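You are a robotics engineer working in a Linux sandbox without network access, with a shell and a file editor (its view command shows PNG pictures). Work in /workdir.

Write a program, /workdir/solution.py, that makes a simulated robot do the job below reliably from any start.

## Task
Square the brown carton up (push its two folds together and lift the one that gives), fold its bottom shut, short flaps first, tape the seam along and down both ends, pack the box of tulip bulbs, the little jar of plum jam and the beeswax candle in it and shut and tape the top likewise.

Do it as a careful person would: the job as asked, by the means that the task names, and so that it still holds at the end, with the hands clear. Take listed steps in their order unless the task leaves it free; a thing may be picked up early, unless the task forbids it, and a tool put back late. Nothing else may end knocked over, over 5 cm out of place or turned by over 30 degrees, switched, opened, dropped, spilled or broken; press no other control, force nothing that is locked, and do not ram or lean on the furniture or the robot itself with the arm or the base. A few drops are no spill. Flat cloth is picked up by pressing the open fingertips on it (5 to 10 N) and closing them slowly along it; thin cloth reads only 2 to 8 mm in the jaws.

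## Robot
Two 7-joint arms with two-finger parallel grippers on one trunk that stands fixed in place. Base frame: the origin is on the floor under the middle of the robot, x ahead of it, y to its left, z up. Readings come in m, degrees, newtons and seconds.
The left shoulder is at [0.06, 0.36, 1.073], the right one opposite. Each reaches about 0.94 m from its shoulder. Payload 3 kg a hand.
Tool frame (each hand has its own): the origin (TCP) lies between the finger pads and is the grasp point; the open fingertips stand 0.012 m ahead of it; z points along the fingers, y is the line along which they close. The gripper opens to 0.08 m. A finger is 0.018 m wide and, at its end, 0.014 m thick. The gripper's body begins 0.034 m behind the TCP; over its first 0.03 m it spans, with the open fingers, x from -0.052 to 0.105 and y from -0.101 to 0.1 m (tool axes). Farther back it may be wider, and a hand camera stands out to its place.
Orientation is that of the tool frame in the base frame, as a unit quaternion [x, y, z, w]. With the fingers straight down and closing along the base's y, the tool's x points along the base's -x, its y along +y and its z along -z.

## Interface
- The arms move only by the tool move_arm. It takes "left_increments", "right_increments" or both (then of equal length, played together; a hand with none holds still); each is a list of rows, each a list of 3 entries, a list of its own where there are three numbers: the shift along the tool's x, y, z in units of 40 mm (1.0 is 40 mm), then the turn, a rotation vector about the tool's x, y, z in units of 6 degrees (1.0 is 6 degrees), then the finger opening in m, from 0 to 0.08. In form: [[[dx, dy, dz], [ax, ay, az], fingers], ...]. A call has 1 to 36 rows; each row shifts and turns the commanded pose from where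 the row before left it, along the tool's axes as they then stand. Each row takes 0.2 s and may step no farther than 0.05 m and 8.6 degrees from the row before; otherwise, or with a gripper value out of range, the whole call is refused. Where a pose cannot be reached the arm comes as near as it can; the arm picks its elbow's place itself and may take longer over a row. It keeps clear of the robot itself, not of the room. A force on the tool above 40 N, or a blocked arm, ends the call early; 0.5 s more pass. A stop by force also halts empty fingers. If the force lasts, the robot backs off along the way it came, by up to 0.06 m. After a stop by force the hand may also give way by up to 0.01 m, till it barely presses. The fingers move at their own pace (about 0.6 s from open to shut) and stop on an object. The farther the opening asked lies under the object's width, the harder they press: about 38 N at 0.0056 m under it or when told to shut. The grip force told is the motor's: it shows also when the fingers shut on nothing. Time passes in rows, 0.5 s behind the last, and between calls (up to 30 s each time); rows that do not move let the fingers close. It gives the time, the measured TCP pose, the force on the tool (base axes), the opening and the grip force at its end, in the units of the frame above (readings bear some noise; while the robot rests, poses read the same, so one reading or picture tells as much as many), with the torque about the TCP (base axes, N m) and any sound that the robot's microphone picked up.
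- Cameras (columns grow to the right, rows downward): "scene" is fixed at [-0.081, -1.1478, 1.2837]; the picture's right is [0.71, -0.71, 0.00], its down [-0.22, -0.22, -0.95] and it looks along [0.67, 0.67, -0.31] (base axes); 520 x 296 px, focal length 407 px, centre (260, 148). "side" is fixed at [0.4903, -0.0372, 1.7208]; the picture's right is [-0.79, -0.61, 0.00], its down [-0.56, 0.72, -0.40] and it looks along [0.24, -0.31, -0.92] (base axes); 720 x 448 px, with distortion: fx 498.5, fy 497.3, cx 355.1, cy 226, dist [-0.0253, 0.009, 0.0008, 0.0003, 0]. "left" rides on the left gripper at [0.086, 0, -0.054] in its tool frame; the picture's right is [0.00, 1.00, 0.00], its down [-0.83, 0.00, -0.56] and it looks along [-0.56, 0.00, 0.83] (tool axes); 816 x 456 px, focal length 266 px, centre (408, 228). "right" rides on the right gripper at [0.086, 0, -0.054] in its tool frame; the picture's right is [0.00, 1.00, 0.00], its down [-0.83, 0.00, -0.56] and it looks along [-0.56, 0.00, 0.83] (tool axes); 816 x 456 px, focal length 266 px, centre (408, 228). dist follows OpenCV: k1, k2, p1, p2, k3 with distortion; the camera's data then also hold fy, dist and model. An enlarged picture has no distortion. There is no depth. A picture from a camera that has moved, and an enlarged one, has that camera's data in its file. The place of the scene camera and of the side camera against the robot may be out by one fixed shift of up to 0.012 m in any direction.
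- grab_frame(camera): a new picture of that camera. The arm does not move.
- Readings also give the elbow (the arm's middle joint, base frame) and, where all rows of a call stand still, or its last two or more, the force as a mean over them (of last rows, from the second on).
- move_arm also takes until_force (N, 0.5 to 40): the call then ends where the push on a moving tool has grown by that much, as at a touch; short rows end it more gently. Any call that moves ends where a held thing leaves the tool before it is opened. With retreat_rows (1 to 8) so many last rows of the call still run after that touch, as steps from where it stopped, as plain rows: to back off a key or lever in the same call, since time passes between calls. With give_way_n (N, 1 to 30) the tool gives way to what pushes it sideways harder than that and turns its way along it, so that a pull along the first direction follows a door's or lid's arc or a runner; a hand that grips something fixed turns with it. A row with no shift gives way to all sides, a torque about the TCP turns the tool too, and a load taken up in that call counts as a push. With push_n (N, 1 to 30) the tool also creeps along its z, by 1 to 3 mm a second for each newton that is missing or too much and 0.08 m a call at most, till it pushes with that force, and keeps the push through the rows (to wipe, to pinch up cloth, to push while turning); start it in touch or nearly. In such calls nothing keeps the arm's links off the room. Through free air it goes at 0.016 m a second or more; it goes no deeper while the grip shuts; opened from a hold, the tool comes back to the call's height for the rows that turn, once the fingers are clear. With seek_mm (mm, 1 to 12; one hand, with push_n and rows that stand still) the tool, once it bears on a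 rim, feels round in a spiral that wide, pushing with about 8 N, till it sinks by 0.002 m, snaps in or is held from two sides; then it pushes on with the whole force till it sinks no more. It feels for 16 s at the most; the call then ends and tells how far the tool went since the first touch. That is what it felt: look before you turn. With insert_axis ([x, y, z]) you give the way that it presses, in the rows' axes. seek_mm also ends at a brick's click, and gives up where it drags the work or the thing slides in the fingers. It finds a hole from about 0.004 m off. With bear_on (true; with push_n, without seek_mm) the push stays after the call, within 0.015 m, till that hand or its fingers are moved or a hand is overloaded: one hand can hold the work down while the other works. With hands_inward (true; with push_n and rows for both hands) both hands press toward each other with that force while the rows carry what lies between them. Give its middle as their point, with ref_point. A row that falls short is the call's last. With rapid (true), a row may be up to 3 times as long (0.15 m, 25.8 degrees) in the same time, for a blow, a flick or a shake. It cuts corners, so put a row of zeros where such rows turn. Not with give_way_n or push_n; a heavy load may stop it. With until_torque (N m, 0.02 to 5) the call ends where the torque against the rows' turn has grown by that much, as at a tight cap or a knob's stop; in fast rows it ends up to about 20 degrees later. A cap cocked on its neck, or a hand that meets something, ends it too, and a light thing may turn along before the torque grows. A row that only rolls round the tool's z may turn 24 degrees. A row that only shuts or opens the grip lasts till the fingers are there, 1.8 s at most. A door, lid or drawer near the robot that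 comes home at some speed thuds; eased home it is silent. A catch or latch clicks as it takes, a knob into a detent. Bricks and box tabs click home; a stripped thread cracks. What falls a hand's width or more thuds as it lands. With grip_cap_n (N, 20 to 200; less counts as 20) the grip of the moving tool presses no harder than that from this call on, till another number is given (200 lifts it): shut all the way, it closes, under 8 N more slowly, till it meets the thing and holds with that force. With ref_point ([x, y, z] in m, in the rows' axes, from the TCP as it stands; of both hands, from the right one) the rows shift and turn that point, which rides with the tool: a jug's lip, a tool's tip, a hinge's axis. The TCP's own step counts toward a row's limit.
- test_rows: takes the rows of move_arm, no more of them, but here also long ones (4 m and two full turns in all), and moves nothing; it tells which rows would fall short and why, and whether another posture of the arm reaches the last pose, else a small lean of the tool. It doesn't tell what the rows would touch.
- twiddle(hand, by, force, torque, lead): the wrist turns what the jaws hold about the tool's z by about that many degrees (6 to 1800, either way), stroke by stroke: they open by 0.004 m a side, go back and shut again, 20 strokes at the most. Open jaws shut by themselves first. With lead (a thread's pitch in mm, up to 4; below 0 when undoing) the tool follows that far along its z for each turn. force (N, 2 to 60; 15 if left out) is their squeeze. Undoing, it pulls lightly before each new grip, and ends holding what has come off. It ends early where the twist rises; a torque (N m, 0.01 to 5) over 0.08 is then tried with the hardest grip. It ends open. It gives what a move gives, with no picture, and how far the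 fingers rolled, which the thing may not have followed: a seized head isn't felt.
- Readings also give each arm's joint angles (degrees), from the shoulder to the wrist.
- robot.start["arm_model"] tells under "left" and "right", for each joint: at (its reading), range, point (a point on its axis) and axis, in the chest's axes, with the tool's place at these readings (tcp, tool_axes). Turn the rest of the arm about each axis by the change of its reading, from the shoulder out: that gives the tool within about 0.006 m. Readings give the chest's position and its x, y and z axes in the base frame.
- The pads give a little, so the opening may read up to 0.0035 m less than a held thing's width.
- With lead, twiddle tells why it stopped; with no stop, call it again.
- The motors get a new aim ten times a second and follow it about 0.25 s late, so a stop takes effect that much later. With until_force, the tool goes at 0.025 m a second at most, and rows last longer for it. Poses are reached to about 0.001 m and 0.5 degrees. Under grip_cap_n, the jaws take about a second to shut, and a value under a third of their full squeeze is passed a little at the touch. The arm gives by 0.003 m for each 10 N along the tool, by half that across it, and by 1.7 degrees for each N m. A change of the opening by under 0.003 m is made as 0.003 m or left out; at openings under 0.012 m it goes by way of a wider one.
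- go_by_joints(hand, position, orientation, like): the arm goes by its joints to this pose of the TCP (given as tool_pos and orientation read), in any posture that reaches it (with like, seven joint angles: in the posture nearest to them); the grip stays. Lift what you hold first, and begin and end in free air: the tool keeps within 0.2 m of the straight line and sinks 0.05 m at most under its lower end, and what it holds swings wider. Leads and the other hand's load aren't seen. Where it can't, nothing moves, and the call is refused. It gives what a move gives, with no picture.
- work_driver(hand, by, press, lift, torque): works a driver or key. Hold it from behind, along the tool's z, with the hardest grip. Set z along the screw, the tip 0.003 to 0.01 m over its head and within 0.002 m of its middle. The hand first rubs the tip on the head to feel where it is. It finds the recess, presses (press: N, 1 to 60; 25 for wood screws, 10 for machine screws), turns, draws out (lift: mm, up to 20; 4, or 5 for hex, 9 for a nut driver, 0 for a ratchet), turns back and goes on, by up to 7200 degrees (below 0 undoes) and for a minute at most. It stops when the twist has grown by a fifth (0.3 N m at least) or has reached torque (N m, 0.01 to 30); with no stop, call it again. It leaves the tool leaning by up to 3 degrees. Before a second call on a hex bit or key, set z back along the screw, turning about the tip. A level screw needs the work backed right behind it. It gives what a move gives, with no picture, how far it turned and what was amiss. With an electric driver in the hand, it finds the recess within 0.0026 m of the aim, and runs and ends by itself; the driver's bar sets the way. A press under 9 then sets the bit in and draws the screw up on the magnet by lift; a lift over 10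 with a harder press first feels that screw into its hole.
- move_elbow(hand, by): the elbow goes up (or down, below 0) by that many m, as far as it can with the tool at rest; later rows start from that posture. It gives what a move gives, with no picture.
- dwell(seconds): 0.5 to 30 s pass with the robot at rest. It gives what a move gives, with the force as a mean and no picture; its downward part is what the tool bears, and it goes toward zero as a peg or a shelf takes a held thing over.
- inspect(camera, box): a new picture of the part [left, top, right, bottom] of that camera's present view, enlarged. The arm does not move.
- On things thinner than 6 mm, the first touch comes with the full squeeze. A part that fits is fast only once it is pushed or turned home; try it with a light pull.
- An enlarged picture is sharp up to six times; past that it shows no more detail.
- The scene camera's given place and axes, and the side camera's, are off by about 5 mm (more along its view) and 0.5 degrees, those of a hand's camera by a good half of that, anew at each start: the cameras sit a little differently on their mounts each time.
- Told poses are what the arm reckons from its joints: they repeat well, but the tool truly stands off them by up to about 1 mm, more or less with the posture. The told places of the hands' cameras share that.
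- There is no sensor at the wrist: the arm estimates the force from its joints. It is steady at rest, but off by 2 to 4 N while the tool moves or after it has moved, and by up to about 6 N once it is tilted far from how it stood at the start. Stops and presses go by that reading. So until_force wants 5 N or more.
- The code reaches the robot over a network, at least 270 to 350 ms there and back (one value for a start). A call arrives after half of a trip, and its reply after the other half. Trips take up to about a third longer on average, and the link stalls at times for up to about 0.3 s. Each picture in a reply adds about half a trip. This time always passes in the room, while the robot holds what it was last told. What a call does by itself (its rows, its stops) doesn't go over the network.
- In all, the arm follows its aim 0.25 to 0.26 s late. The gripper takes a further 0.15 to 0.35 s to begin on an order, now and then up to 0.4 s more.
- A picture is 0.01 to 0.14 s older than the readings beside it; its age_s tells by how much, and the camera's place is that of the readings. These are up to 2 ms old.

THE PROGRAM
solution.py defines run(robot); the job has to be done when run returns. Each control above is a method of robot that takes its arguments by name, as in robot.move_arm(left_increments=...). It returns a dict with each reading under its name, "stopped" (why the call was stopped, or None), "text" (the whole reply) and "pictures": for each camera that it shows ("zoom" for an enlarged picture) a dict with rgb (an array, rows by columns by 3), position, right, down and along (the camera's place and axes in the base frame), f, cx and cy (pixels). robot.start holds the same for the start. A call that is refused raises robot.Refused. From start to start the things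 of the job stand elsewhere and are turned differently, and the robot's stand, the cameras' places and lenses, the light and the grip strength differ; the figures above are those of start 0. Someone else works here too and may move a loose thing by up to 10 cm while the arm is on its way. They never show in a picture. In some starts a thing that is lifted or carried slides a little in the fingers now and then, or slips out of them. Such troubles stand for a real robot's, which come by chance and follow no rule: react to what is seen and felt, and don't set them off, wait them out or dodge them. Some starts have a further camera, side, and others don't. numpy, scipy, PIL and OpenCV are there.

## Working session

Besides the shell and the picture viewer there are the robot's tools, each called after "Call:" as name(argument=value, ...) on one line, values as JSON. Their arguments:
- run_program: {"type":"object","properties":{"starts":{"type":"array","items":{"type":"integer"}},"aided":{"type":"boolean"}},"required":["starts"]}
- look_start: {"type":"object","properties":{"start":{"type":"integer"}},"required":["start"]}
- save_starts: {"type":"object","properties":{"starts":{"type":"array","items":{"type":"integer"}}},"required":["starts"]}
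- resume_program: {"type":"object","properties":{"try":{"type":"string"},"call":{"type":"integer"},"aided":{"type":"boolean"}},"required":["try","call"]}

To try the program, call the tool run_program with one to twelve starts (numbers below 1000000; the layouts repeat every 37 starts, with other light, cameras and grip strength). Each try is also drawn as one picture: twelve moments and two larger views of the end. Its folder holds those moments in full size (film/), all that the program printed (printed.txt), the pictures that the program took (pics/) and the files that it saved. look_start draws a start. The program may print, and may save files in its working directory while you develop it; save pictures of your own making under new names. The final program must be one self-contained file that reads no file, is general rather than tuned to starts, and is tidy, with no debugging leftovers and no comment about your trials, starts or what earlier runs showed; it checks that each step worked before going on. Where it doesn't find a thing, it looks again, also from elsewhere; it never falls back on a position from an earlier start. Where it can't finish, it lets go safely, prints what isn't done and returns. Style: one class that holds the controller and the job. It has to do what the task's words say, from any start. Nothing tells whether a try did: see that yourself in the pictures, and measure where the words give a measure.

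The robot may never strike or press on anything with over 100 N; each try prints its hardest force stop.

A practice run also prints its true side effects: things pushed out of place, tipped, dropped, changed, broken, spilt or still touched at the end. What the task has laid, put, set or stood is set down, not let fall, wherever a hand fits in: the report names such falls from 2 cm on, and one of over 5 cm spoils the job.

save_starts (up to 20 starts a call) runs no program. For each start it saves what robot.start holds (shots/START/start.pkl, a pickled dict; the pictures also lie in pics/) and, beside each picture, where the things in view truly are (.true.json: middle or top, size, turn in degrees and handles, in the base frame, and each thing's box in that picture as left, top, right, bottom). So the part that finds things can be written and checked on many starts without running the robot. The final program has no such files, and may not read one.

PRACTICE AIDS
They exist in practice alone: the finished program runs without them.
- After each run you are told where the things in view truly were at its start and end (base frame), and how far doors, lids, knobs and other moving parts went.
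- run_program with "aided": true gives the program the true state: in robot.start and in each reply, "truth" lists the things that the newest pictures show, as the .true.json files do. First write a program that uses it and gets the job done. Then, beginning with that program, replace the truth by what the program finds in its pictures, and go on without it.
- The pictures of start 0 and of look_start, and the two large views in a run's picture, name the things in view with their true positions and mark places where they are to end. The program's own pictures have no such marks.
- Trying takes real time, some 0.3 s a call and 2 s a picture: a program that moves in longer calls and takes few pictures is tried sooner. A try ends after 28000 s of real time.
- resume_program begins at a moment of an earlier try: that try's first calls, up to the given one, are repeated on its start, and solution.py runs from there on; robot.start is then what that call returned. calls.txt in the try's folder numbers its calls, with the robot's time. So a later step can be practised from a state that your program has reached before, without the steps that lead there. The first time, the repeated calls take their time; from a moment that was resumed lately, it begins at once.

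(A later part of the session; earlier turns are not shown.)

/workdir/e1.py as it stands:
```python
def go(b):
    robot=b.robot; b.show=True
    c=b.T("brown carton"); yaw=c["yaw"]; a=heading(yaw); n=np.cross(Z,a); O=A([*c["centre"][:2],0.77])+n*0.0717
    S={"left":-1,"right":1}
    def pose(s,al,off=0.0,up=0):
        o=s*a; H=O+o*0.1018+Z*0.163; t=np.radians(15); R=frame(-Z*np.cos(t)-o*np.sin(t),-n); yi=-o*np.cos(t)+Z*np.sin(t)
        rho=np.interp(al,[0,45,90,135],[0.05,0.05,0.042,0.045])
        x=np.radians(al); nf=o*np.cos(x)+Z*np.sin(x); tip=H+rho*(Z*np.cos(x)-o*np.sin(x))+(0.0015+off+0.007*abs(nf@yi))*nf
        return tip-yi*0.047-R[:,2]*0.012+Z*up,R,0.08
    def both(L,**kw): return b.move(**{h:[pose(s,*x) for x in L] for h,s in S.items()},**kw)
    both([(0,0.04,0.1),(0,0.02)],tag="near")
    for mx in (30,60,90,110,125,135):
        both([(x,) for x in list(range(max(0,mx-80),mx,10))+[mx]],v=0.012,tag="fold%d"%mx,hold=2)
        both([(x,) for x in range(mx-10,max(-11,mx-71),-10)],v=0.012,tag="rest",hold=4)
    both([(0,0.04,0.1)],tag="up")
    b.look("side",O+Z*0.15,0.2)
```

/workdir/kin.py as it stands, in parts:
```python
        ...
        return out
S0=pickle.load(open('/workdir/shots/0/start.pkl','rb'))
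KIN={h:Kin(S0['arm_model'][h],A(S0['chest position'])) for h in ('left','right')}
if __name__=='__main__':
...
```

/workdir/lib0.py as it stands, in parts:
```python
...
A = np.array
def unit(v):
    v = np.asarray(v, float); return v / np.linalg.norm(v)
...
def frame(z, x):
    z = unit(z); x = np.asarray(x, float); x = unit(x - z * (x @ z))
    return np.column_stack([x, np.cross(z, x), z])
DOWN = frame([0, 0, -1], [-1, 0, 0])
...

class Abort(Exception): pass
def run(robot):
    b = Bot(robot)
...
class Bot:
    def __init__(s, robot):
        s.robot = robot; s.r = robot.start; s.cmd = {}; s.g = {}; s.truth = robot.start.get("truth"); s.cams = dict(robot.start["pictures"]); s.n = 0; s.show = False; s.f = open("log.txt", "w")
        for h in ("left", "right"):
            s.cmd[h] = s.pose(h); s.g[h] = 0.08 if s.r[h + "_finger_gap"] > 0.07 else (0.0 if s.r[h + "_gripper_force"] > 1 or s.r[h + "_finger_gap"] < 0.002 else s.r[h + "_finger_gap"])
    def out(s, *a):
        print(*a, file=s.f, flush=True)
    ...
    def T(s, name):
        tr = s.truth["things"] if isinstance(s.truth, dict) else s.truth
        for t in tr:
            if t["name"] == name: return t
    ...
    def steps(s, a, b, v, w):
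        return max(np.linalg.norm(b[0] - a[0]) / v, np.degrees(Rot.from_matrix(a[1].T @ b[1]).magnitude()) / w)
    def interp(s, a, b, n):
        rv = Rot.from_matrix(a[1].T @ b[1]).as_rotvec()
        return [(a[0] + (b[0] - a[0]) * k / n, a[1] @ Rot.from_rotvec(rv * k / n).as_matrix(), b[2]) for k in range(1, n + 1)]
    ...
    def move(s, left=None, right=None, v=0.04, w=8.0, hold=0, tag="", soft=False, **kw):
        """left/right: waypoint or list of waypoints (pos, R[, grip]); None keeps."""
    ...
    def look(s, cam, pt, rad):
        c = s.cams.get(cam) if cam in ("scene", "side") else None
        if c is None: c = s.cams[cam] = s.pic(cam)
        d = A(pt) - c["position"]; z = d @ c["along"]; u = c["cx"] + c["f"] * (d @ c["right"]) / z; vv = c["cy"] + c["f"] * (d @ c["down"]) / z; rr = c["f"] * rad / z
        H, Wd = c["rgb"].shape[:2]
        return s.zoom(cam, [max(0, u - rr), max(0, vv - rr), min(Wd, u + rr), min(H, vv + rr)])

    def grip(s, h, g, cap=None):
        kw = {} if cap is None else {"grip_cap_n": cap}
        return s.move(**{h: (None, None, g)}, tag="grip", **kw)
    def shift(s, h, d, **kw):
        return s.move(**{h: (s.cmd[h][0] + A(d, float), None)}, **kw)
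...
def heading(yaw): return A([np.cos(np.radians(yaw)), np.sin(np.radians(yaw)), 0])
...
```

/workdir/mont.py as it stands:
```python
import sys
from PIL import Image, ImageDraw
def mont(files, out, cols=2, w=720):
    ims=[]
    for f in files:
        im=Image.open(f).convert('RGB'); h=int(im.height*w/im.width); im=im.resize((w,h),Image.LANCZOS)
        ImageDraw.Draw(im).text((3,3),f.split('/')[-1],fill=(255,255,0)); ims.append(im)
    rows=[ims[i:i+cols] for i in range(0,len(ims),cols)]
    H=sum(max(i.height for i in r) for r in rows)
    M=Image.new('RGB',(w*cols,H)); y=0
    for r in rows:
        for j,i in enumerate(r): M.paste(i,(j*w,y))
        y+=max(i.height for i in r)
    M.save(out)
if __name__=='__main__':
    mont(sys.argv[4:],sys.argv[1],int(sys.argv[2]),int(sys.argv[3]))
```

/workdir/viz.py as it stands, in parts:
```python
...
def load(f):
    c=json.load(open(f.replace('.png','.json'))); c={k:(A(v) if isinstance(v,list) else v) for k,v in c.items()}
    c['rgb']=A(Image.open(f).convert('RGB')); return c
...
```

Call:
resume_program(try="031_start0", call=59, aided=true)

```text
start 0: the program ran to its end; ended at 140 s after 2 calls; force stops 0; side effects: none; picture: runs/033_start0/film.png
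truly, at the start (base frame, m): brown carton middle [0.69, -0.28, 0.772], turned -90.0 degrees; box of tulip bulbs middle [0.597, -0.059, 0.791], turned 96.0 degrees; brown carton inside top [0.648, -0.28, 0.843], turned -90.0 degrees; little jar of plum jam middle [0.69, -0.595, 0.804], turned -90.0 degrees; beeswax candle middle [0.73, -0.1, 0.797], turned -90.0 degrees; brown carton back bottom flap middle [0.607, -0.42, 0.781], turned to 0.0 degrees (shut 90.0, open 0.0); brown carton right bottom flap middle [0.611, -0.45, 0.774], turned to -0.0 degrees (shut 90.0, open 0.0); brown carton left bottom flap middle [0.611, -0.25, 0.778], turned to 0.0 degrees (shut 90.0, open 0.0); brown carton front bottom flap middle [0.607, -0.28, 0.772], turned to 0.0 degrees (shut 90.0, open 0.0); brown carton left wall middle [0.69, -0.25, 0.778], turned to 2.0 degrees (shut 90.0, open 0.0); brown carton back wall middle [0.69, -0.42, 0.781], turned to 178.0 degrees (shut 90.0, open 0.0); brown carton right wall middle [0.69, -0.45, 0.774], turned to 2.0 degrees (shut 90.0, open 0.0)
truly, at the end (base frame, m): brown carton middle [0.58, -0.213, 0.889], turned -80.0 degrees; box of tulip bulbs middle [0.58, 0.09, 0.791], turned 96.0 degrees; brown carton inside top [0.651, -0.2, 0.931], turned -80.0 degrees; little jar of plum jam middle [0.569, -0.621, 0.804], turned -90.0 degrees; beeswax candle middle [0.76, 0.09, 0.797], turned -80.0 degrees; brown carton right bottom flap middle [0.668, -0.301, 0.969], turned to -0.0 degrees (shut 90.0, open 0.0); brown carton left bottom flap middle [0.633, -0.1, 0.969], turned to 0.0 degrees (shut 90.0, open 0.0); brown carton right wall middle [0.669, -0.301, 0.889], turned to 89.8 degrees (shut 90.0, open 0.0); brown carton left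 wall middle [0.633, -0.1, 0.889], turned to 89.8 degrees (shut 90.0, open 0.0); brown carton back bottom flap middle [0.722, -0.188, 0.973], turned to 0.0 degrees (shut 90.0, open 0.0); brown carton front bottom flap middle [0.58, -0.213, 0.973], turned to 0.0 degrees (shut 90.0, open 0.0); brown carton back wall middle [0.722, -0.188, 0.889], turned to 90.2 degrees (shut 90.0, open 0.0); brown carton right top flap middle [0.668, -0.301, 0.809], turned to -0.0 degrees (shut 90.0, open 0.0); brown carton left top flap middle [0.633, -0.1, 0.809], turned to 0.0 degrees (shut 90.0, open 0.0); brown carton back top flap middle [0.722, -0.188, 0.805], turned to -0.1 degrees (shut 90.0, open 0.0); brown carton front top flap middle [0.58, -0.213, 0.805], turned to 0.4 degrees (shut 90.0, open 0.0)
truly, parts that move: brown carton back bottom flap turns from 90 (shut) to 0 (open) degrees: 0 at the start, 0 to 0 on the way, 0 at the end; brown carton right bottom flap turns from 90 (shut) to 0 (open) degrees: -0 at the start, -0 to -0 on the way, -0 at the end; brown carton left bottom flap turns from 90 (shut) to 0 (open) degrees: 0 at the start, 0 to 0 on the way, 0 at the end; brown carton front bottom flap turns from 90 (shut) to 0 (open) degrees: 0 at the start, 0 to 0 on the way, 0 at the end; brown carton left wall turns from 90 (shut) to 0 (open) degrees: 2 at the start, 2 to 89.8 on the way, 89.8 at the end; brown carton back wall turns from 90 (shut) to 0 (open) degrees: 178 at the start, 90.2 to 178 on the way, 90.2 at the end; brown carton right wall turns from 90 (shut) to 0 (open) degrees: 2 at the start, 2 to 89.8 on the way, 89.8 at the end; brown carton right top flap turns from 90 (shut) to 0 (open) degrees: -0 at the start, -0 to -0 on the way, -0 at the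 end
```

```bash
cd /workdir; ./lg 's/T([^)]*)//g' 330; d=$(ls -d runs/* | tail -1); cp $(ls $d/pics/*.png | tail -1) tmp/m.png
```

```text
03:24
runs/033_start0
#1 t140 near |L p(632 -10 1053) e(12 15 71)/95.2 F(-0.6 -0.9 -0.4)  g80.0 |R p(698 -385 1051) e(16 -8 68)/103.2 F(2.8 1.7 -1.4)  g80.0 TXT right hand out of reach, approached as far as the arm can: row 6 (row 6: the arm is stretched; short by 0.003 m and 8.0 degrees) >> ton(580 -213 889) y-80.0 t90 wall 90 b[LRFB 0 -0 0 0] t[LRF
ABORT near [-8.4, 30.7, 33.4, 96.6, 54.3, 67.3, 82.1] [-20.9, 69.2, 14.5, 25.3, 41.5, 134.3, 84.3]
```

View /workdir/tmp/m.png

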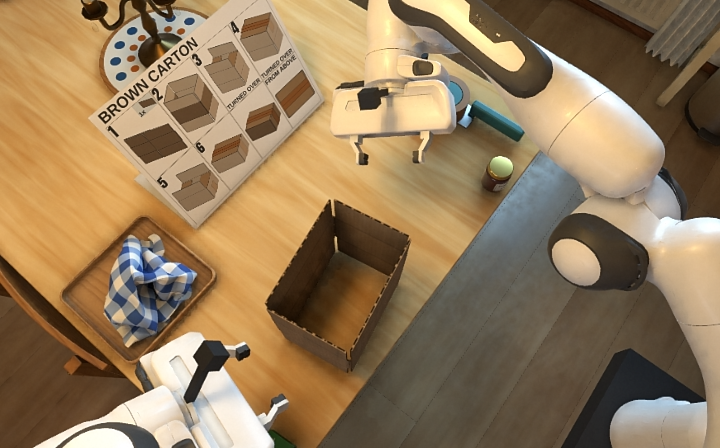

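```bash
cd /workdir; python - <<'E'
s=open('lib0.py').read()
import pickle,numpy as np
S0=pickle.load(open('shots/0/start.pkl','rb'))
m={h:{k:v for k,v in S0['arm_model'][h].items() if k!='slides'} for h in ('left','right')}
add='''
    def fk(s, h, q):
        m = s.model[h]; R = np.eye(3); t = np.zeros(3); P = np.zeros((7, 3)); X = np.zeros((7, 3))
        turns = Rot.from_rotvec(m["axis"] * (q - m["at"])[:, None]).as_matrix()
        for i in range(7):
            P[i] = R @ m["point"][i] + t; X[i] = R @ m["axis"][i]
            t = t + R @ (m["point"][i] - turns[i] @ m["point"][i]); R = R @ turns[i]
        return R @ m["tcp"] + t, R @ m["R"], P, X
    def ik(s, h, pose, q, it=40):
        lo, hi = s.model[h]["range"].T; q = q.copy()
        for k in range(it):
            p, R, P, X = s.fk(h, q); e = np.r_[pose[0] - p, 0.3 * Rot.from_matrix(pose[1] @ R.T).as_rotvec()]
            J = np.vstack([np.cross(X, p - P).T, 0.3 * X.T]); Ji = J.T @ np.linalg.inv(J @ J.T + 2e-4 * np.eye(6)); dq = Ji @ e
            if k < it - 8:
                u = (2 * q - lo - hi) / (hi - lo); pull = -0.6 * u ** 5; pull[2] -= 0.08 * q[2]; dq += pull - Ji @ (J @ pull)
            q = np.clip(q + dq * min(1, 0.3 / (np.abs(dq).max() + 1e-9)), lo, hi)
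        return q, np.linalg.norm(e)
    def q(s, h): return np.radians(s.r[h + "_joint angles"])
    def posture(s, h, pose):
        lo, hi = s.model[h]["range"].T; d = pose[0] - s.model[h]["point"][0]; best = None
        for q5, q7 in [(a, b) for a in (0, 80, -80) for b in (-45, 60, -150)]:
            q, e = s.ik(h, pose, np.radians([np.degrees(np.arctan2(d[1], d[0])), 30, 0, 100, q5, 60, q7]))
            cost = 1000 * e + np.sum(((2 * q - lo - hi) / (hi - lo)) ** 6) + 0.1 * abs(q[2]) + 0.3 * (q[5] < 0)
            if best is None or cost < best[0]: best = cost, q, e
        if best[2] > 0.003: s.out("IK?", h, pose[0], best[2])
        return best[1]
    def goto(s, v=0.05, w=8.5, tag="goto", **T):
        W = {}; N = 2
        for h, pose in T.items():
            q0, q1 = s.q(h), s.posture(h, pose); u = np.linspace(0, 1, 25); L = [s.fk(h, q0 + (q1 - q0) * x)[:2] for x in u]
            ends = [(c[0] - l[0], Rot.from_matrix(c[1] @ l[1].T).as_rotvec()) for c, l in ((s.cmd[h], L[0]), (pose, L[-1]))]
            P = A([l[0] + ends[0][0] * (1 - x) + ends[1][0] * x for l, x in zip(L, u)]); P[:, 2] = np.maximum(P[:, 2], P[0, 2] + (P[-1, 2] - P[0, 2]) * u)
            Q = [Rot.from_rotvec(ends[0][1] * (1 - x) + ends[1][1] * x).as_matrix() @ l[1] for l, x in zip(L, u)]
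            W[h] = P, Q, pose[2] if len(pose) > 2 else s.g[h]
            N = max(N, int(np.ceil(24 * 1.03 * max(s.steps((P[i], Q[i]), (P[i + 1], Q[i + 1]), v, w) for i in range(24)))))
        from scipy.spatial.transform import Slerp
        x = np.linspace(0, 1, N + 1)[1:]
        return s.move(**{h: [(A([np.interp(t, u, P[:, k]) for k in range(3)]), Slerp(u, Rot.from_matrix(Q))(t).as_matrix(), g) for t in x] for h, (P, Q, g) in W.items()}, v=0.05, w=8.59, tag=tag)
'''
s=s.replace("\n    def grip(s, h, g",add+"\n    def grip(s, h, g")
s=s.replace('''        for h in ("left", "right"):
            s.cmd[h] = s.pose(h); s.g[h]''','''        s.model = {}
        for h in ("left", "right"):
            m = robot.start.get("arm_model", MODEL)[h]; c = A([-0.0001, 0.0001, 1.0731]) if "arm_model" not in robot.start else A(robot.start["chest position"])
            s.model[h] = dict(at=np.radians(m["at"]), range=np.radians(m["range"]), point=A(m["point"]) + c, axis=A([unit(x) for x in m["axis"]]), tcp=A(m["tcp"]) + c, R=Rot.from_matrix(A(m["tool_axes"]).T).as_matrix())
            s.cmd[h] = s.pose(h); s.g[h]''')
s=s.replace("class Abort","MODEL = "+repr(m)+"\nclass Abort")
open('lib0.py','w').write(s)
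s=open('e1.py').read()
s=s.replace('both([(0,0.04,0.1),(0,0.02)],tag="near")','b.goto(**{h:pose(s,0,0.04,0.1) for h,s in S.items()}); both([(0,0.02)],tag="near")')
open('e1.py','w').write(s)
E
cat lib0.py e1.py > solution.py
python - <<'E'
import pickle,numpy as np,glob
for i in (0,1,5,9,20):
    S=pickle.load(open('/workdir/shots/%d/start.pkl'%i,'rb')); print(S['chest position'],S['chest axes'],S['arm_model']['left']['point'][0],S['left_tool_pos'],S['right_tool_pos'])
E
```

```text
[-0.0001, 0.0001, 1.0731] [[1.0, 0.0, 0.0], [0.0, 1.0, 0.0], [0.0, 0.0, 1.0]] [0.06, 0.36, 0.0] [0.5188, 0.0179, 1.0462] [0.3611, -0.4106, 1.0559]
[0.0001, -0.0, 1.0729] [[1.0, 0.0, 0.0], [0.0, 1.0, 0.0], [0.0, 0.0, 1.0]] [0.06, 0.36, 0.0] [0.4839, 0.0411, 1.0376] [0.5012, -0.3807, 1.1039]
[0.0, -0.0001, 1.0729] [[1.0, 0.0, 0.0], [0.0, 1.0, 0.0], [0.0, 0.0, 1.0]] [0.06, 0.36, 0.0] [0.6045, -0.0069, 1.0389] [0.4308, -0.3685, 1.053]
[-0.0001, 0.0, 1.073] [[1.0, 0.0, 0.0], [0.0, 1.0, 0.0], [0.0, 0.0, 1.0]] [0.06, 0.36, 0.0] [0.5739, -0.0227, 1.0365] [0.3657, -0.3957, 1.1281]
[0.0, -0.0001, 1.073] [[1.0, 0.0, 0.0], [0.0, 1.0, 0.0], [0.0, 0.0, 1.0]] [0.06, 0.36, 0.0] [0.6552, -0.0001, 1.0195] [0.4818, -0.4524, 1.0582]
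```

Call:
resume_program(try="031_start0", call=59, aided=true)

```text
start 0: the program ran to its end; ended at 181 s after 17 calls; force stops 0; side effects: none; picture: runs/034_start0/film.png
truly, at the start (base frame, m): brown carton middle [0.69, -0.28, 0.772], turned -90.0 degrees; box of tulip bulbs middle [0.597, -0.059, 0.791], turned 96.0 degrees; brown carton inside top [0.648, -0.28, 0.843], turned -90.0 degrees; little jar of plum jam middle [0.69, -0.595, 0.804], turned -90.0 degrees; beeswax candle middle [0.73, -0.1, 0.797], turned -90.0 degrees; brown carton back bottom flap middle [0.607, -0.42, 0.781], turned to 0.0 degrees (shut 90.0, open 0.0); brown carton right bottom flap middle [0.611, -0.45, 0.774], turned to -0.0 degrees (shut 90.0, open 0.0); brown carton left bottom flap middle [0.611, -0.25, 0.778], turned to 0.0 degrees (shut 90.0, open 0.0); brown carton front bottom flap middle [0.607, -0.28, 0.772], turned to 0.0 degrees (shut 90.0, open 0.0); brown carton left wall middle [0.69, -0.25, 0.778], turned to 2.0 degrees (shut 90.0, open 0.0); brown carton back wall middle [0.69, -0.42, 0.781], turned to 178.0 degrees (shut 90.0, open 0.0); brown carton right wall middle [0.69, -0.45, 0.774], turned to 2.0 degrees (shut 90.0, open 0.0)
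truly, at the end (base frame, m): brown carton middle [0.581, -0.213, 0.889], turned -79.0 degrees; box of tulip bulbs middle [0.58, 0.09, 0.791], turned 96.0 degrees; brown carton inside top [0.651, -0.2, 0.931], turned -79.0 degrees; little jar of plum jam middle [0.569, -0.621, 0.804], turned -90.0 degrees; beeswax candle middle [0.76, 0.09, 0.797], turned -80.0 degrees; brown carton right bottom flap middle [0.665, -0.269, 0.946], turned to 69.3 degrees (shut 90.0, open 0.0); brown carton left bottom flap middle [0.638, -0.135, 0.945], turned to 71.1 degrees (shut 90.0, open 0.0); brown carton left wall middle [0.632, -0.101, 0.889], turned to 88.6 degrees (shut 90.0, open 0.0); brown carton right wall middle [0.67, -0.302, 0.889], turned to 88.6 degrees (shut 90.0, open 0.0); brown carton back bottom flap middle [0.722, -0.19, 0.973], turned to 0.0 degrees (shut 90.0, open 0.0); brown carton front bottom flap middle [0.581, -0.213, 0.973], turned to 0.0 degrees (shut 90.0, open 0.0); brown carton back wall middle [0.722, -0.19, 0.889], turned to 91.4 degrees (shut 90.0, open 0.0); brown carton left top flap middle [0.632, -0.101, 0.809], turned to -0.0 degrees (shut 90.0, open 0.0); brown carton right top flap middle [0.67, -0.302, 0.809], turned to 0.0 degrees (shut 90.0, open 0.0); brown carton front top flap middle [0.581, -0.213, 0.805], turned to 1.0 degrees (shut 90.0, open 0.0); brown carton back top flap middle [0.722, -0.19, 0.805], turned to 0.6 degrees (shut 90.0, open 0.0)
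truly, parts that move: brown carton back bottom flap turns from 90 (shut) to 0 (open) degrees: 0 at the start, 0 to 0 on the way, 0 at the end; brown carton right bottom flap turns from 90 (shut) to 0 (open) degrees: -0 at the start, -0 to 130.4 on the way, 69.3 at the end; brown carton left bottom flap turns from 90 (shut) to 0 (open) degrees: 0 at the start, 0 to 132.5 on the way, 71.1 at the end; brown carton front bottom flap turns from 90 (shut) to 0 (open) degrees: 0 at the start, 0 to 0 on the way, 0 at the end; brown carton left wall turns from 90 (shut) to 0 (open) degrees: 2 at the start, 2 to 89.8 on the way, 88.6 at the end; brown carton back wall turns from 90 (shut) to 0 (open) degrees: 178 at the start, 90.2 to 178 on the way, 91.4 at the end; brown carton right wall turns from 90 (shut) to 0 (open) degrees: 2 at the start, 2 to 89.8 on the way, 88.6 at the end; brown carton right top flap turns from 90 (shut) to 0 (open) degrees: -0 at the start, -0 to -0 on the way, 0 at the end
```

```bash
cd /workdir; ./lg 's/T([^)]*)//g' 330; d=$(ls -d runs/* | tail -1); cp $(ls $d/pics/*.png | tail -1) tmp/m.png
```

```text
03:25
runs/034_start0
#1 t142 goto |L p(616 -6 1082) e(0 -1 -0) F(-0.6 -0.9 0.1)  g80.0 |R p(685 -396 1084) e(0 -0 2) F(0.7 1.6 -0.7)  g80.0 >> ton(580 -213 889) y-80.0 t90 wall 90 b[LRFB 0 -0 0 0] t[LRFB 0 -0 0 -0]
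#2 t144 near |L p(620 -25 982) e(0 -0 -1) F(-0.1 -0.6 0.3)  g80.0 |R p(682 -376 983) e(0 0 1) F(0.0 -0.9 0.7)  g80.0 >> ton(580 -213 889) y-80.0 t90 wall 90 b[LRFB 0 -0 0 0] t[LRFB 0 -0 0 -0]
#3 t146 fold30 |L p(628 -70 978) e(0 1 -1) F(-0.8 4.6 0.0)  g79.4 |R p(674 -332 981) e(0 -2 2) F(1.4 -6.0 -0.2)  g79.4 >> ton(581 -218 892) y-80.0 t90 wall 90 b[LRFB 26 32 0 0] t[LRFB 0 -0 0 -0]
#4 t148 rest |L p(622 -36 980) e(1 -1 -0) F(1.0 -1.5 0.0)  g80.0 |R p(680 -365 981) e(-0 -0 1) F(-0.1 0.0 0.1)  g80.0 >> ton(580 -215 889) y-80.0 t90 wall 89 b[LRFB 10 13 0 0] t[LRFB 0 -0 0 -0]
#5 t151 fold60 |L p(632 -91 961) e(0 0 2) F(-2.0 2.5 1.7)  g79.8 |R p(670 -310 962) e(0 -0 3)/0.8 F(-0.1 -4.9 3.5)  g79.8 >> ton(581 -214 889) y-80.0 t90 wall 89 b[LRFB 57 58 0 0] t[LRFB -0 0 0 1]
#6 t154 rest |L p(622 -36 980) e(1 -0 -0) F(-1.0 -1.3 0.4)  g80.0 |R p(680 -365 982) e(0 1 1) F(0.6 0.6 -0.1)  g80.0 >> ton(580 -215 889) y-80.0 t90 wall 89 b[LRFB 27 28 0 0] t[LRFB -0 0 1 1]
#7 t157 fold90 |L p(632 -96 939) e(-0 -2 3)/0.9 F(0.2 -3.3 5.6)  g80.0 |R p(669 -305 939) e(-0 2 3)/1.0 F(-0.1 2.1 5.2)  g80.0 >> ton(580 -213 889) y-80.0 t90 wall 89 b[LRFB 85 84 0 0] t[LRFB -0 0 1 0]
#8 t160 rest |L p(626 -64 982) e(0 -1 -0) F(-1.2 -1.9 1.3)  g80.0 |R p(675 -338 983) e(-0 1 1) F(-0.2 0.4 -0.8)  g80.0 >> ton(580 -213 889) y-80.0 t90 wall 89 b[LRFB 43 43 0 0] t[LRFB -0 0 1 0]
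#9 t163 fold110 |L p(632 -95 925) e(0 -1 3)/0.6 F(-0.6 -0.6 4.6)  g80.0 |R p(669 -306 926) e(-0 1 4)/0.8 F(0.7 -1.7 6.5)  g80.0 >> ton(581 -214 889) y-79.0 t90 wall 89 b[LRFB 106 104 0 0] t[LRFB -0 0 1 0]
#10 t166 rest |L p(629 -80 974) e(-0 -0 0) F(-2.0 -0.6 0.3)  g80.0 |R p(672 -320 976) e(-0 1 1) F(1.1 -0.3 -1.6)  g80.0 >> ton(581 -214 889) y-79.0 t90 wall 89 b[LRFB 55 54 0 0] t[LRFB -0 0 1 1]
#11 t169 fold125 |L p(632 -93 914) e(0 -1 2)/0.6 F(-0.6 -0.4 4.5)  g80.0 |R p(669 -308 915) e(-1 1 2)/0.8 F(0.7 0.3 4.4)  g80.0 >> ton(581 -214 889) y-79.0 t90 wall 89 b[LRFB 123 120 0 0] t[LRFB -0 0 1 1]
#12 t172 rest |L p(631 -90 963) e(-0 -1 -1) F(-0.2 -0.4 0.5)  g80.0 |R p(670 -311 965) e(-1 0 2) F(0.9 -0.1 -1.1)  g80.0 >> ton(581 -213 889) y-79.0 t90 wall 89 b[LRFB 64 63 0 0] t[LRFB -0 0 1 1]
#13 t175 fold135 |L p(631 -90 908) e(0 -1 2)/0.6 F(-1.1 -2.4 5.2)  g80.0 |R p(670 -311 909) e(-0 1 3)/0.8 F(-0.6 0.8 4.5)  g80.0 >> ton(581 -213 889) y-79.0 t90 wall 89 b[LRFB 132 130 0 0] t[LRFB -0 0 1 1]
#14 t178 rest |L p(632 -93 954) e(-0 -1 -0) F(-0.3 -0.4 0.5)  g80.0 |R p(669 -308 956) e(-1 0 1) F(0.3 0.4 -2.1)  g80.0 >> ton(581 -213 889) y-79.0 t90 wall 89 b[LRFB 71 69 0 0] t[LRFB -0 0 1 1]
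#15 t180 up |L p(616 -5 1082) e(0 -0 -1) F(-0.6 -1.6 -0.1)  g80.0 |R p(685 -397 1083) e(0 -1 0) F(0.8 0.6 -0.9)  g80.0 >> ton(581 -213 889) y-79.0 t90 wall 89 b[LRFB 71 69 0 0] t[LRFB -0 0 1 1]
```

View /workdir/tmp/m.png

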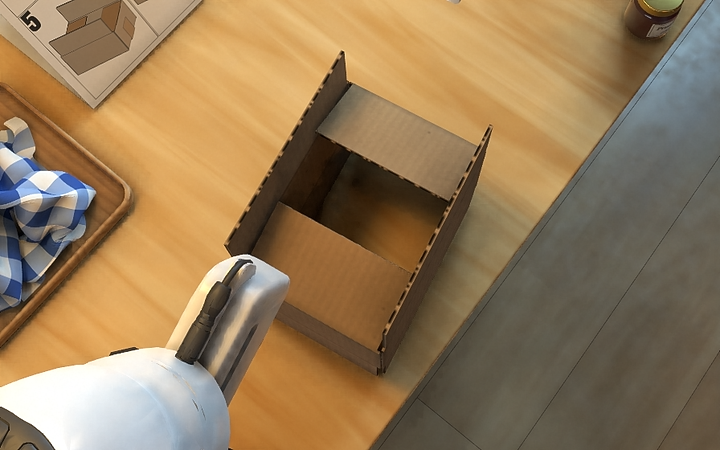

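```bash
cd /workdir; tail -3 runs/034_start0/calls.txt; cat > e1.py <<'E'
def carton(b,up=False):
    c=b.T("brown carton"); yaw=c["yaw"]; a=heading(yaw); n=np.cross(Z,a); O=A([*c["centre"][:2],0.77])+n*0.0717
    return O,yaw,a,n
def go(b):
    robot=b.robot; b.show=True
    O,yaw,a,n=carton(b)
    def pin(O,yaw,up=0,g=0.04):
        n=np.cross(Z,heading(yaw)); return O-n*0.0717+Z*(0.218+up),frame(-Z,-heading(yaw)),g
    b.goto(left=(A([0.5,0.15,1.1]),DOWN),right=pin(O,yaw,0.07))
    b.move(right=pin(O,yaw),v=0.02,tag="at"); b.grip("right",0,20)
    E=A([0.635,-0.12,0.77])
    b.move(right=[pin(O+(E-O)*t,yaw+(-20-yaw)*t,0.001,0) for t in np.linspace(0,1,7)[1:]],v=0.015,w=5,tag="turn")
    b.grip("right",0.04); b.shift("right",Z*0.07)
    O,yaw,a,n=carton(b)
    S={"left":1,"right":-1}
    def pose(s,al,off=0.0,up=0):
        o=s*n; H=O+o*0.0717+Z*0.167; t=np.radians(15); R=frame(-Z*np.cos(t)-o*np.sin(t),-a); yi=-o*np.cos(t)+Z*np.sin(t)
        R=frame(-Z*np.cos(t)-o*np.sin(t),-a); rho=np.interp(al,[0,45,90],[0.05,0.04,0.022])
        t=np.radians(25); R=frame(-Z*np.cos(t)-o*np.sin(t),o); rho=np.interp(al,[0,45,90],[0.055,0.05,0.035])
        x=np.radians(al); nf=o*np.cos(x)+Z*np.sin(x); tip=H+rho*(Z*np.cos(x)-o*np.sin(x))+(0.0015+off+0.009*abs(nf@R[:,0]))*nf
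        return tip-R[:,2]*0.012+Z*up,R,0.04
    def both(L,**kw): return b.move(**{h:[pose(s,*x) for x in L] for h,s in S.items()},**kw)
    b.goto(**{h:pose(s,0,0.04,0.06) for h,s in S.items()}); both([(0,0.02)],tag="near")
    for mx in (10,20,30,50,70,90,95):
        both([(mx,)],v=0.008,tag="fold%d"%mx,hold=2)
    b.look("scene",O+Z*0.15,0.2)
    both([(x,) for x in range(80,19,-10)],v=0.012,tag="rest",hold=4)
    both([(0,0.04,0.1)],tag="up")
    b.look("scene",O+Z*0.15,0.2)
E
cat lib0.py e1.py > solution.py
```

```text
74 179.5 s move_arm
75 179.8 s grab_frame
76 180.2 s inspect
```

Call:
resume_program(try="034_start0", call=74, aided=true)

```text
start 0: the program ran to its end; ended at 205 s after 12 calls; force stops 1, the hardest at 44 N; side effects: pc carton back bottom is still touched; pc carton front bottom is still touched; picture: runs/035_start0/film.png
truly, at the start (base frame, m): brown carton middle [0.69, -0.28, 0.772], turned -90.0 degrees; box of tulip bulbs middle [0.597, -0.059, 0.791], turned 96.0 degrees; brown carton inside top [0.648, -0.28, 0.843], turned -90.0 degrees; little jar of plum jam middle [0.69, -0.595, 0.804], turned -90.0 degrees; beeswax candle middle [0.73, -0.1, 0.797], turned -90.0 degrees; brown carton back bottom flap middle [0.607, -0.42, 0.781], turned to 0.0 degrees (shut 90.0, open 0.0); brown carton right bottom flap middle [0.611, -0.45, 0.774], turned to -0.0 degrees (shut 90.0, open 0.0); brown carton left bottom flap middle [0.611, -0.25, 0.778], turned to 0.0 degrees (shut 90.0, open 0.0); brown carton front bottom flap middle [0.607, -0.28, 0.772], turned to 0.0 degrees (shut 90.0, open 0.0); brown carton left wall middle [0.69, -0.25, 0.778], turned to 2.0 degrees (shut 90.0, open 0.0);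 brown carton back wall middle [0.69, -0.42, 0.781], turned to 178.0 degrees (shut 90.0, open 0.0); brown carton right wall middle [0.69, -0.45, 0.774], turned to 2.0 degrees (shut 90.0, open 0.0)
truly, at the end (base frame, m): brown carton middle [0.618, -0.189, 0.889], turned -20.0 degrees; box of tulip bulbs middle [0.58, 0.09, 0.791], turned 96.0 degrees; brown carton inside top [0.642, -0.121, 0.931], turned -20.0 degrees; little jar of plum jam middle [0.569, -0.621, 0.804], turned -90.0 degrees; brown carton back bottom flap middle [0.665, -0.058, 0.972], turned to 7.8 degrees (shut 90.0, open 0.0); brown carton front bottom flap middle [0.62, -0.184, 0.973], turned to 8.5 degrees (shut 90.0, open 0.0); brown carton back wall middle [0.667, -0.054, 0.889], turned to 90.2 degrees (shut 90.0, open 0.0); brown carton right bottom flap middle [0.707, -0.144, 0.946], turned to 69.4 degrees (shut 90.0, open 0.0); brown carton left bottom flap middle [0.578, -0.098, 0.945], turned to 71.2 degrees (shut 90.0, open 0.0); brown carton left wall middle [0.547, -0.087, 0.889], turned to 89.8 degrees (shut 90.0, open 0.0); brown carton right wall middle [0.738, -0.156, 0.889], turned to 89.8 degrees (shut 90.0, open 0.0); brown carton front top flap middle [0.617, -0.19, 0.806], turned to -1.2 degrees (shut 90.0, open 0.0); brown carton back top flap middle [0.666, -0.056, 0.805], turned to 2.9 degrees (shut 90.0, open 0.0); brown carton left top flap middle [0.547, -0.087, 0.809], turned to -0.0 degrees (shut 90.0, open 0.0); checked napkin middle [0.969, 0.016, 0.807], its own corners [[1.05, -0.079, 0.783], [0.895, 0.055, 0.775], [1.008, 0.097, 0.775], [1.03, 0.073, 0.775]], 23% lying open; linen tray middle [0.99, 0.015, 0.781], turned -90.0 degrees
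truly, parts that move: brown carton back bottom flap turns from 90 (shut) to 0 (open) degrees: 0 at the start, 0 to 8.4 on the way, 7.8 at the end; brown carton right bottom flap turns from 90 (shut) to 0 (open) degrees: -0 at the start, -0 to 130.4 on the way, 69.4 at the end; brown carton left bottom flap turns from 90 (shut) to 0 (open) degrees: 0 at the start, 0 to 132.5 on the way, 71.2 at the end; brown carton front bottom flap turns from 90 (shut) to 0 (open) degrees: 0 at the start, -0.3 to 8.8 on the way, 8.5 at the end; brown carton left wall turns from 90 (shut) to 0 (open) degrees: 2 at the start, 2 to 89.8 on the way, 89.8 at the end; brown carton back wall turns from 90 (shut) to 0 (open) degrees: 178 at the start, 90.1 to 178 on the way, 90.2 at the end; brown carton right wall turns from 90 (shut) to 0 (open) degrees: 2 at the start, 2 to 89.8 on the way, 89.8 at the end; brown carton right top flap turns from 90 (shut) to 0 (open) degrees: -0 at the start, -0 to -0 on the way, 0 at the end
```

```bash
cd /workdir; ./lg 's/T([^)]*)//g' 330; d=$(ls -d runs/* | tail -1); python mont.py tmp/m.png 2 600 $(ls $d/pics/*.png | tail -3)
```

```text
03:28
runs/035_start0
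#1 t183 goto |L p(500 150 1100) e(0 0 0) F(-0.5 0.7 -0.5)  g80.0 |R p(581 -213 1058) e(0 0 0) F(0.4 -1.4 -0.6)  g40.2 >> ton(581 -213 889) y-79.0 t90 wall 89 b[LRFB 71 69 0 0] t[LRFB -0 0 1 1]
#2 t184 at |R p(581 -213 989) e(0 0 1) F(0.8 -0.3 1.3)  g40.2 >> ton(581 -213 889) y-79.0 t90 wall 89 b[LRFB 71 69 0 0] t[LRFB -0 0 1 1]
#3 t188 grip |R p(581 -213 988) e(0 0 -0) F(0.1 -0.2 0.6)  g3.4 >> ton(582 -213 889) y-79.0 t90 wall 88 b[LRFB 71 69 -0 0] t[LRFB -0 0 1 1]
#4 t191 turn |R p(611 -187 989) e(0 -0 0) F(-0.1 -1.8 0.4)  g3.4 >> ton(611 -188 890) y-20.0 t90 wall 87 b[LRFB 71 69 -0 0] t[LRFB -0 0 1 1]
#5 t192 grip |R p(611 -188 989) e(0 -0 0) F(-0.2 -1.8 0.5)  g40.3 >> ton(611 -190 889) y-20.0 t90 wall 87 b[LRFB 71 69 -0 0] t[LRFB -0 0 1 1]
#6 t194  |R p(610 -188 1059) e(-0 -0 0) F(0.9 -0.8 -0.1)  g40.3 >> ton(611 -190 889) y-20.0 t90 wall 87 b[LRFB 71 69 -0 0] t[LRFB -0 0 1 1]
#7 t198 goto |L p(678 -4 1063) e(-1 -0 0) F(-0.9 -0.6 0.4)  g40.3 |R p(592 -241 1063) e(-0 1 0) F(0.7 -1.5 -2.3)  g40.3 >> ton(611 -190 889) y-20.0 t90 wall 87 b[LRFB 71 69 -0 0] t[LRFB -0 0 1 1]
#8 t199 near |L p(672 -23 1003) e(-0 -0 0) F(-0.7 -1.6 -0.3)  g40.3 |R p(599 -222 1003) e(-0 0 -0) F(1.0 -1.1 -0.5)  g40.3 >> ton(611 -190 889) y-20.0 t90 wall 87 b[LRFB 71 69 -0 0] t[LRFB -0 0 1 1]
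#9 t201 fold10 |L p(662 -49 1003) e(1 2 1) F(0.9 4.4 2.6)  g40.3 |R p(609 -196 1003) e(-0 -1 1) F(-1.7 -7.0 -0.9)  g40.3 >> ton(617 -192 889) y-20.0 t90 wall 90 b[LRFB 71 69 8 8] t[LRFB -0 0 1 1]
#10 t203 fold20 |L p(665 -49 1002) e(7 12 2)/0.7 F(5.9 20.3 4.7)  g40.3 |R p(612 -194 1002) e(-1 -9 2) F(-8.1 -23.5 3.3)  g40.3 >> ton(617 -190 889) y-20.0 t90 wall 90 b[LRFB 71 70 9 8] t[LRFB -0 0 -0 2]
#11 t204 fold30 |L p(668 -47 1000) e(13 23 4)/1.4 F(-0.6 1.3 0.4)  g40.3 |R p(615 -194 1000) e(-1 -19 4)/0.9 F(-0.7 -4.8 -0.2)  g40.3 STOP row 3 (right hand): the force on the tool passed its limit at 44>> ton(618 -189 889) y-20.0 t90 wall 90 b[LRFB 71 69 8 8] t[LRFB -0 0 -1 3]
ABORT fold30 [5.7, 38.5, 30.9, 82.1, 5.5, 59.1, -82.4] [0.1, 5.6, 13.4, 126.9, 31.2, 38.2, -79.9]
```

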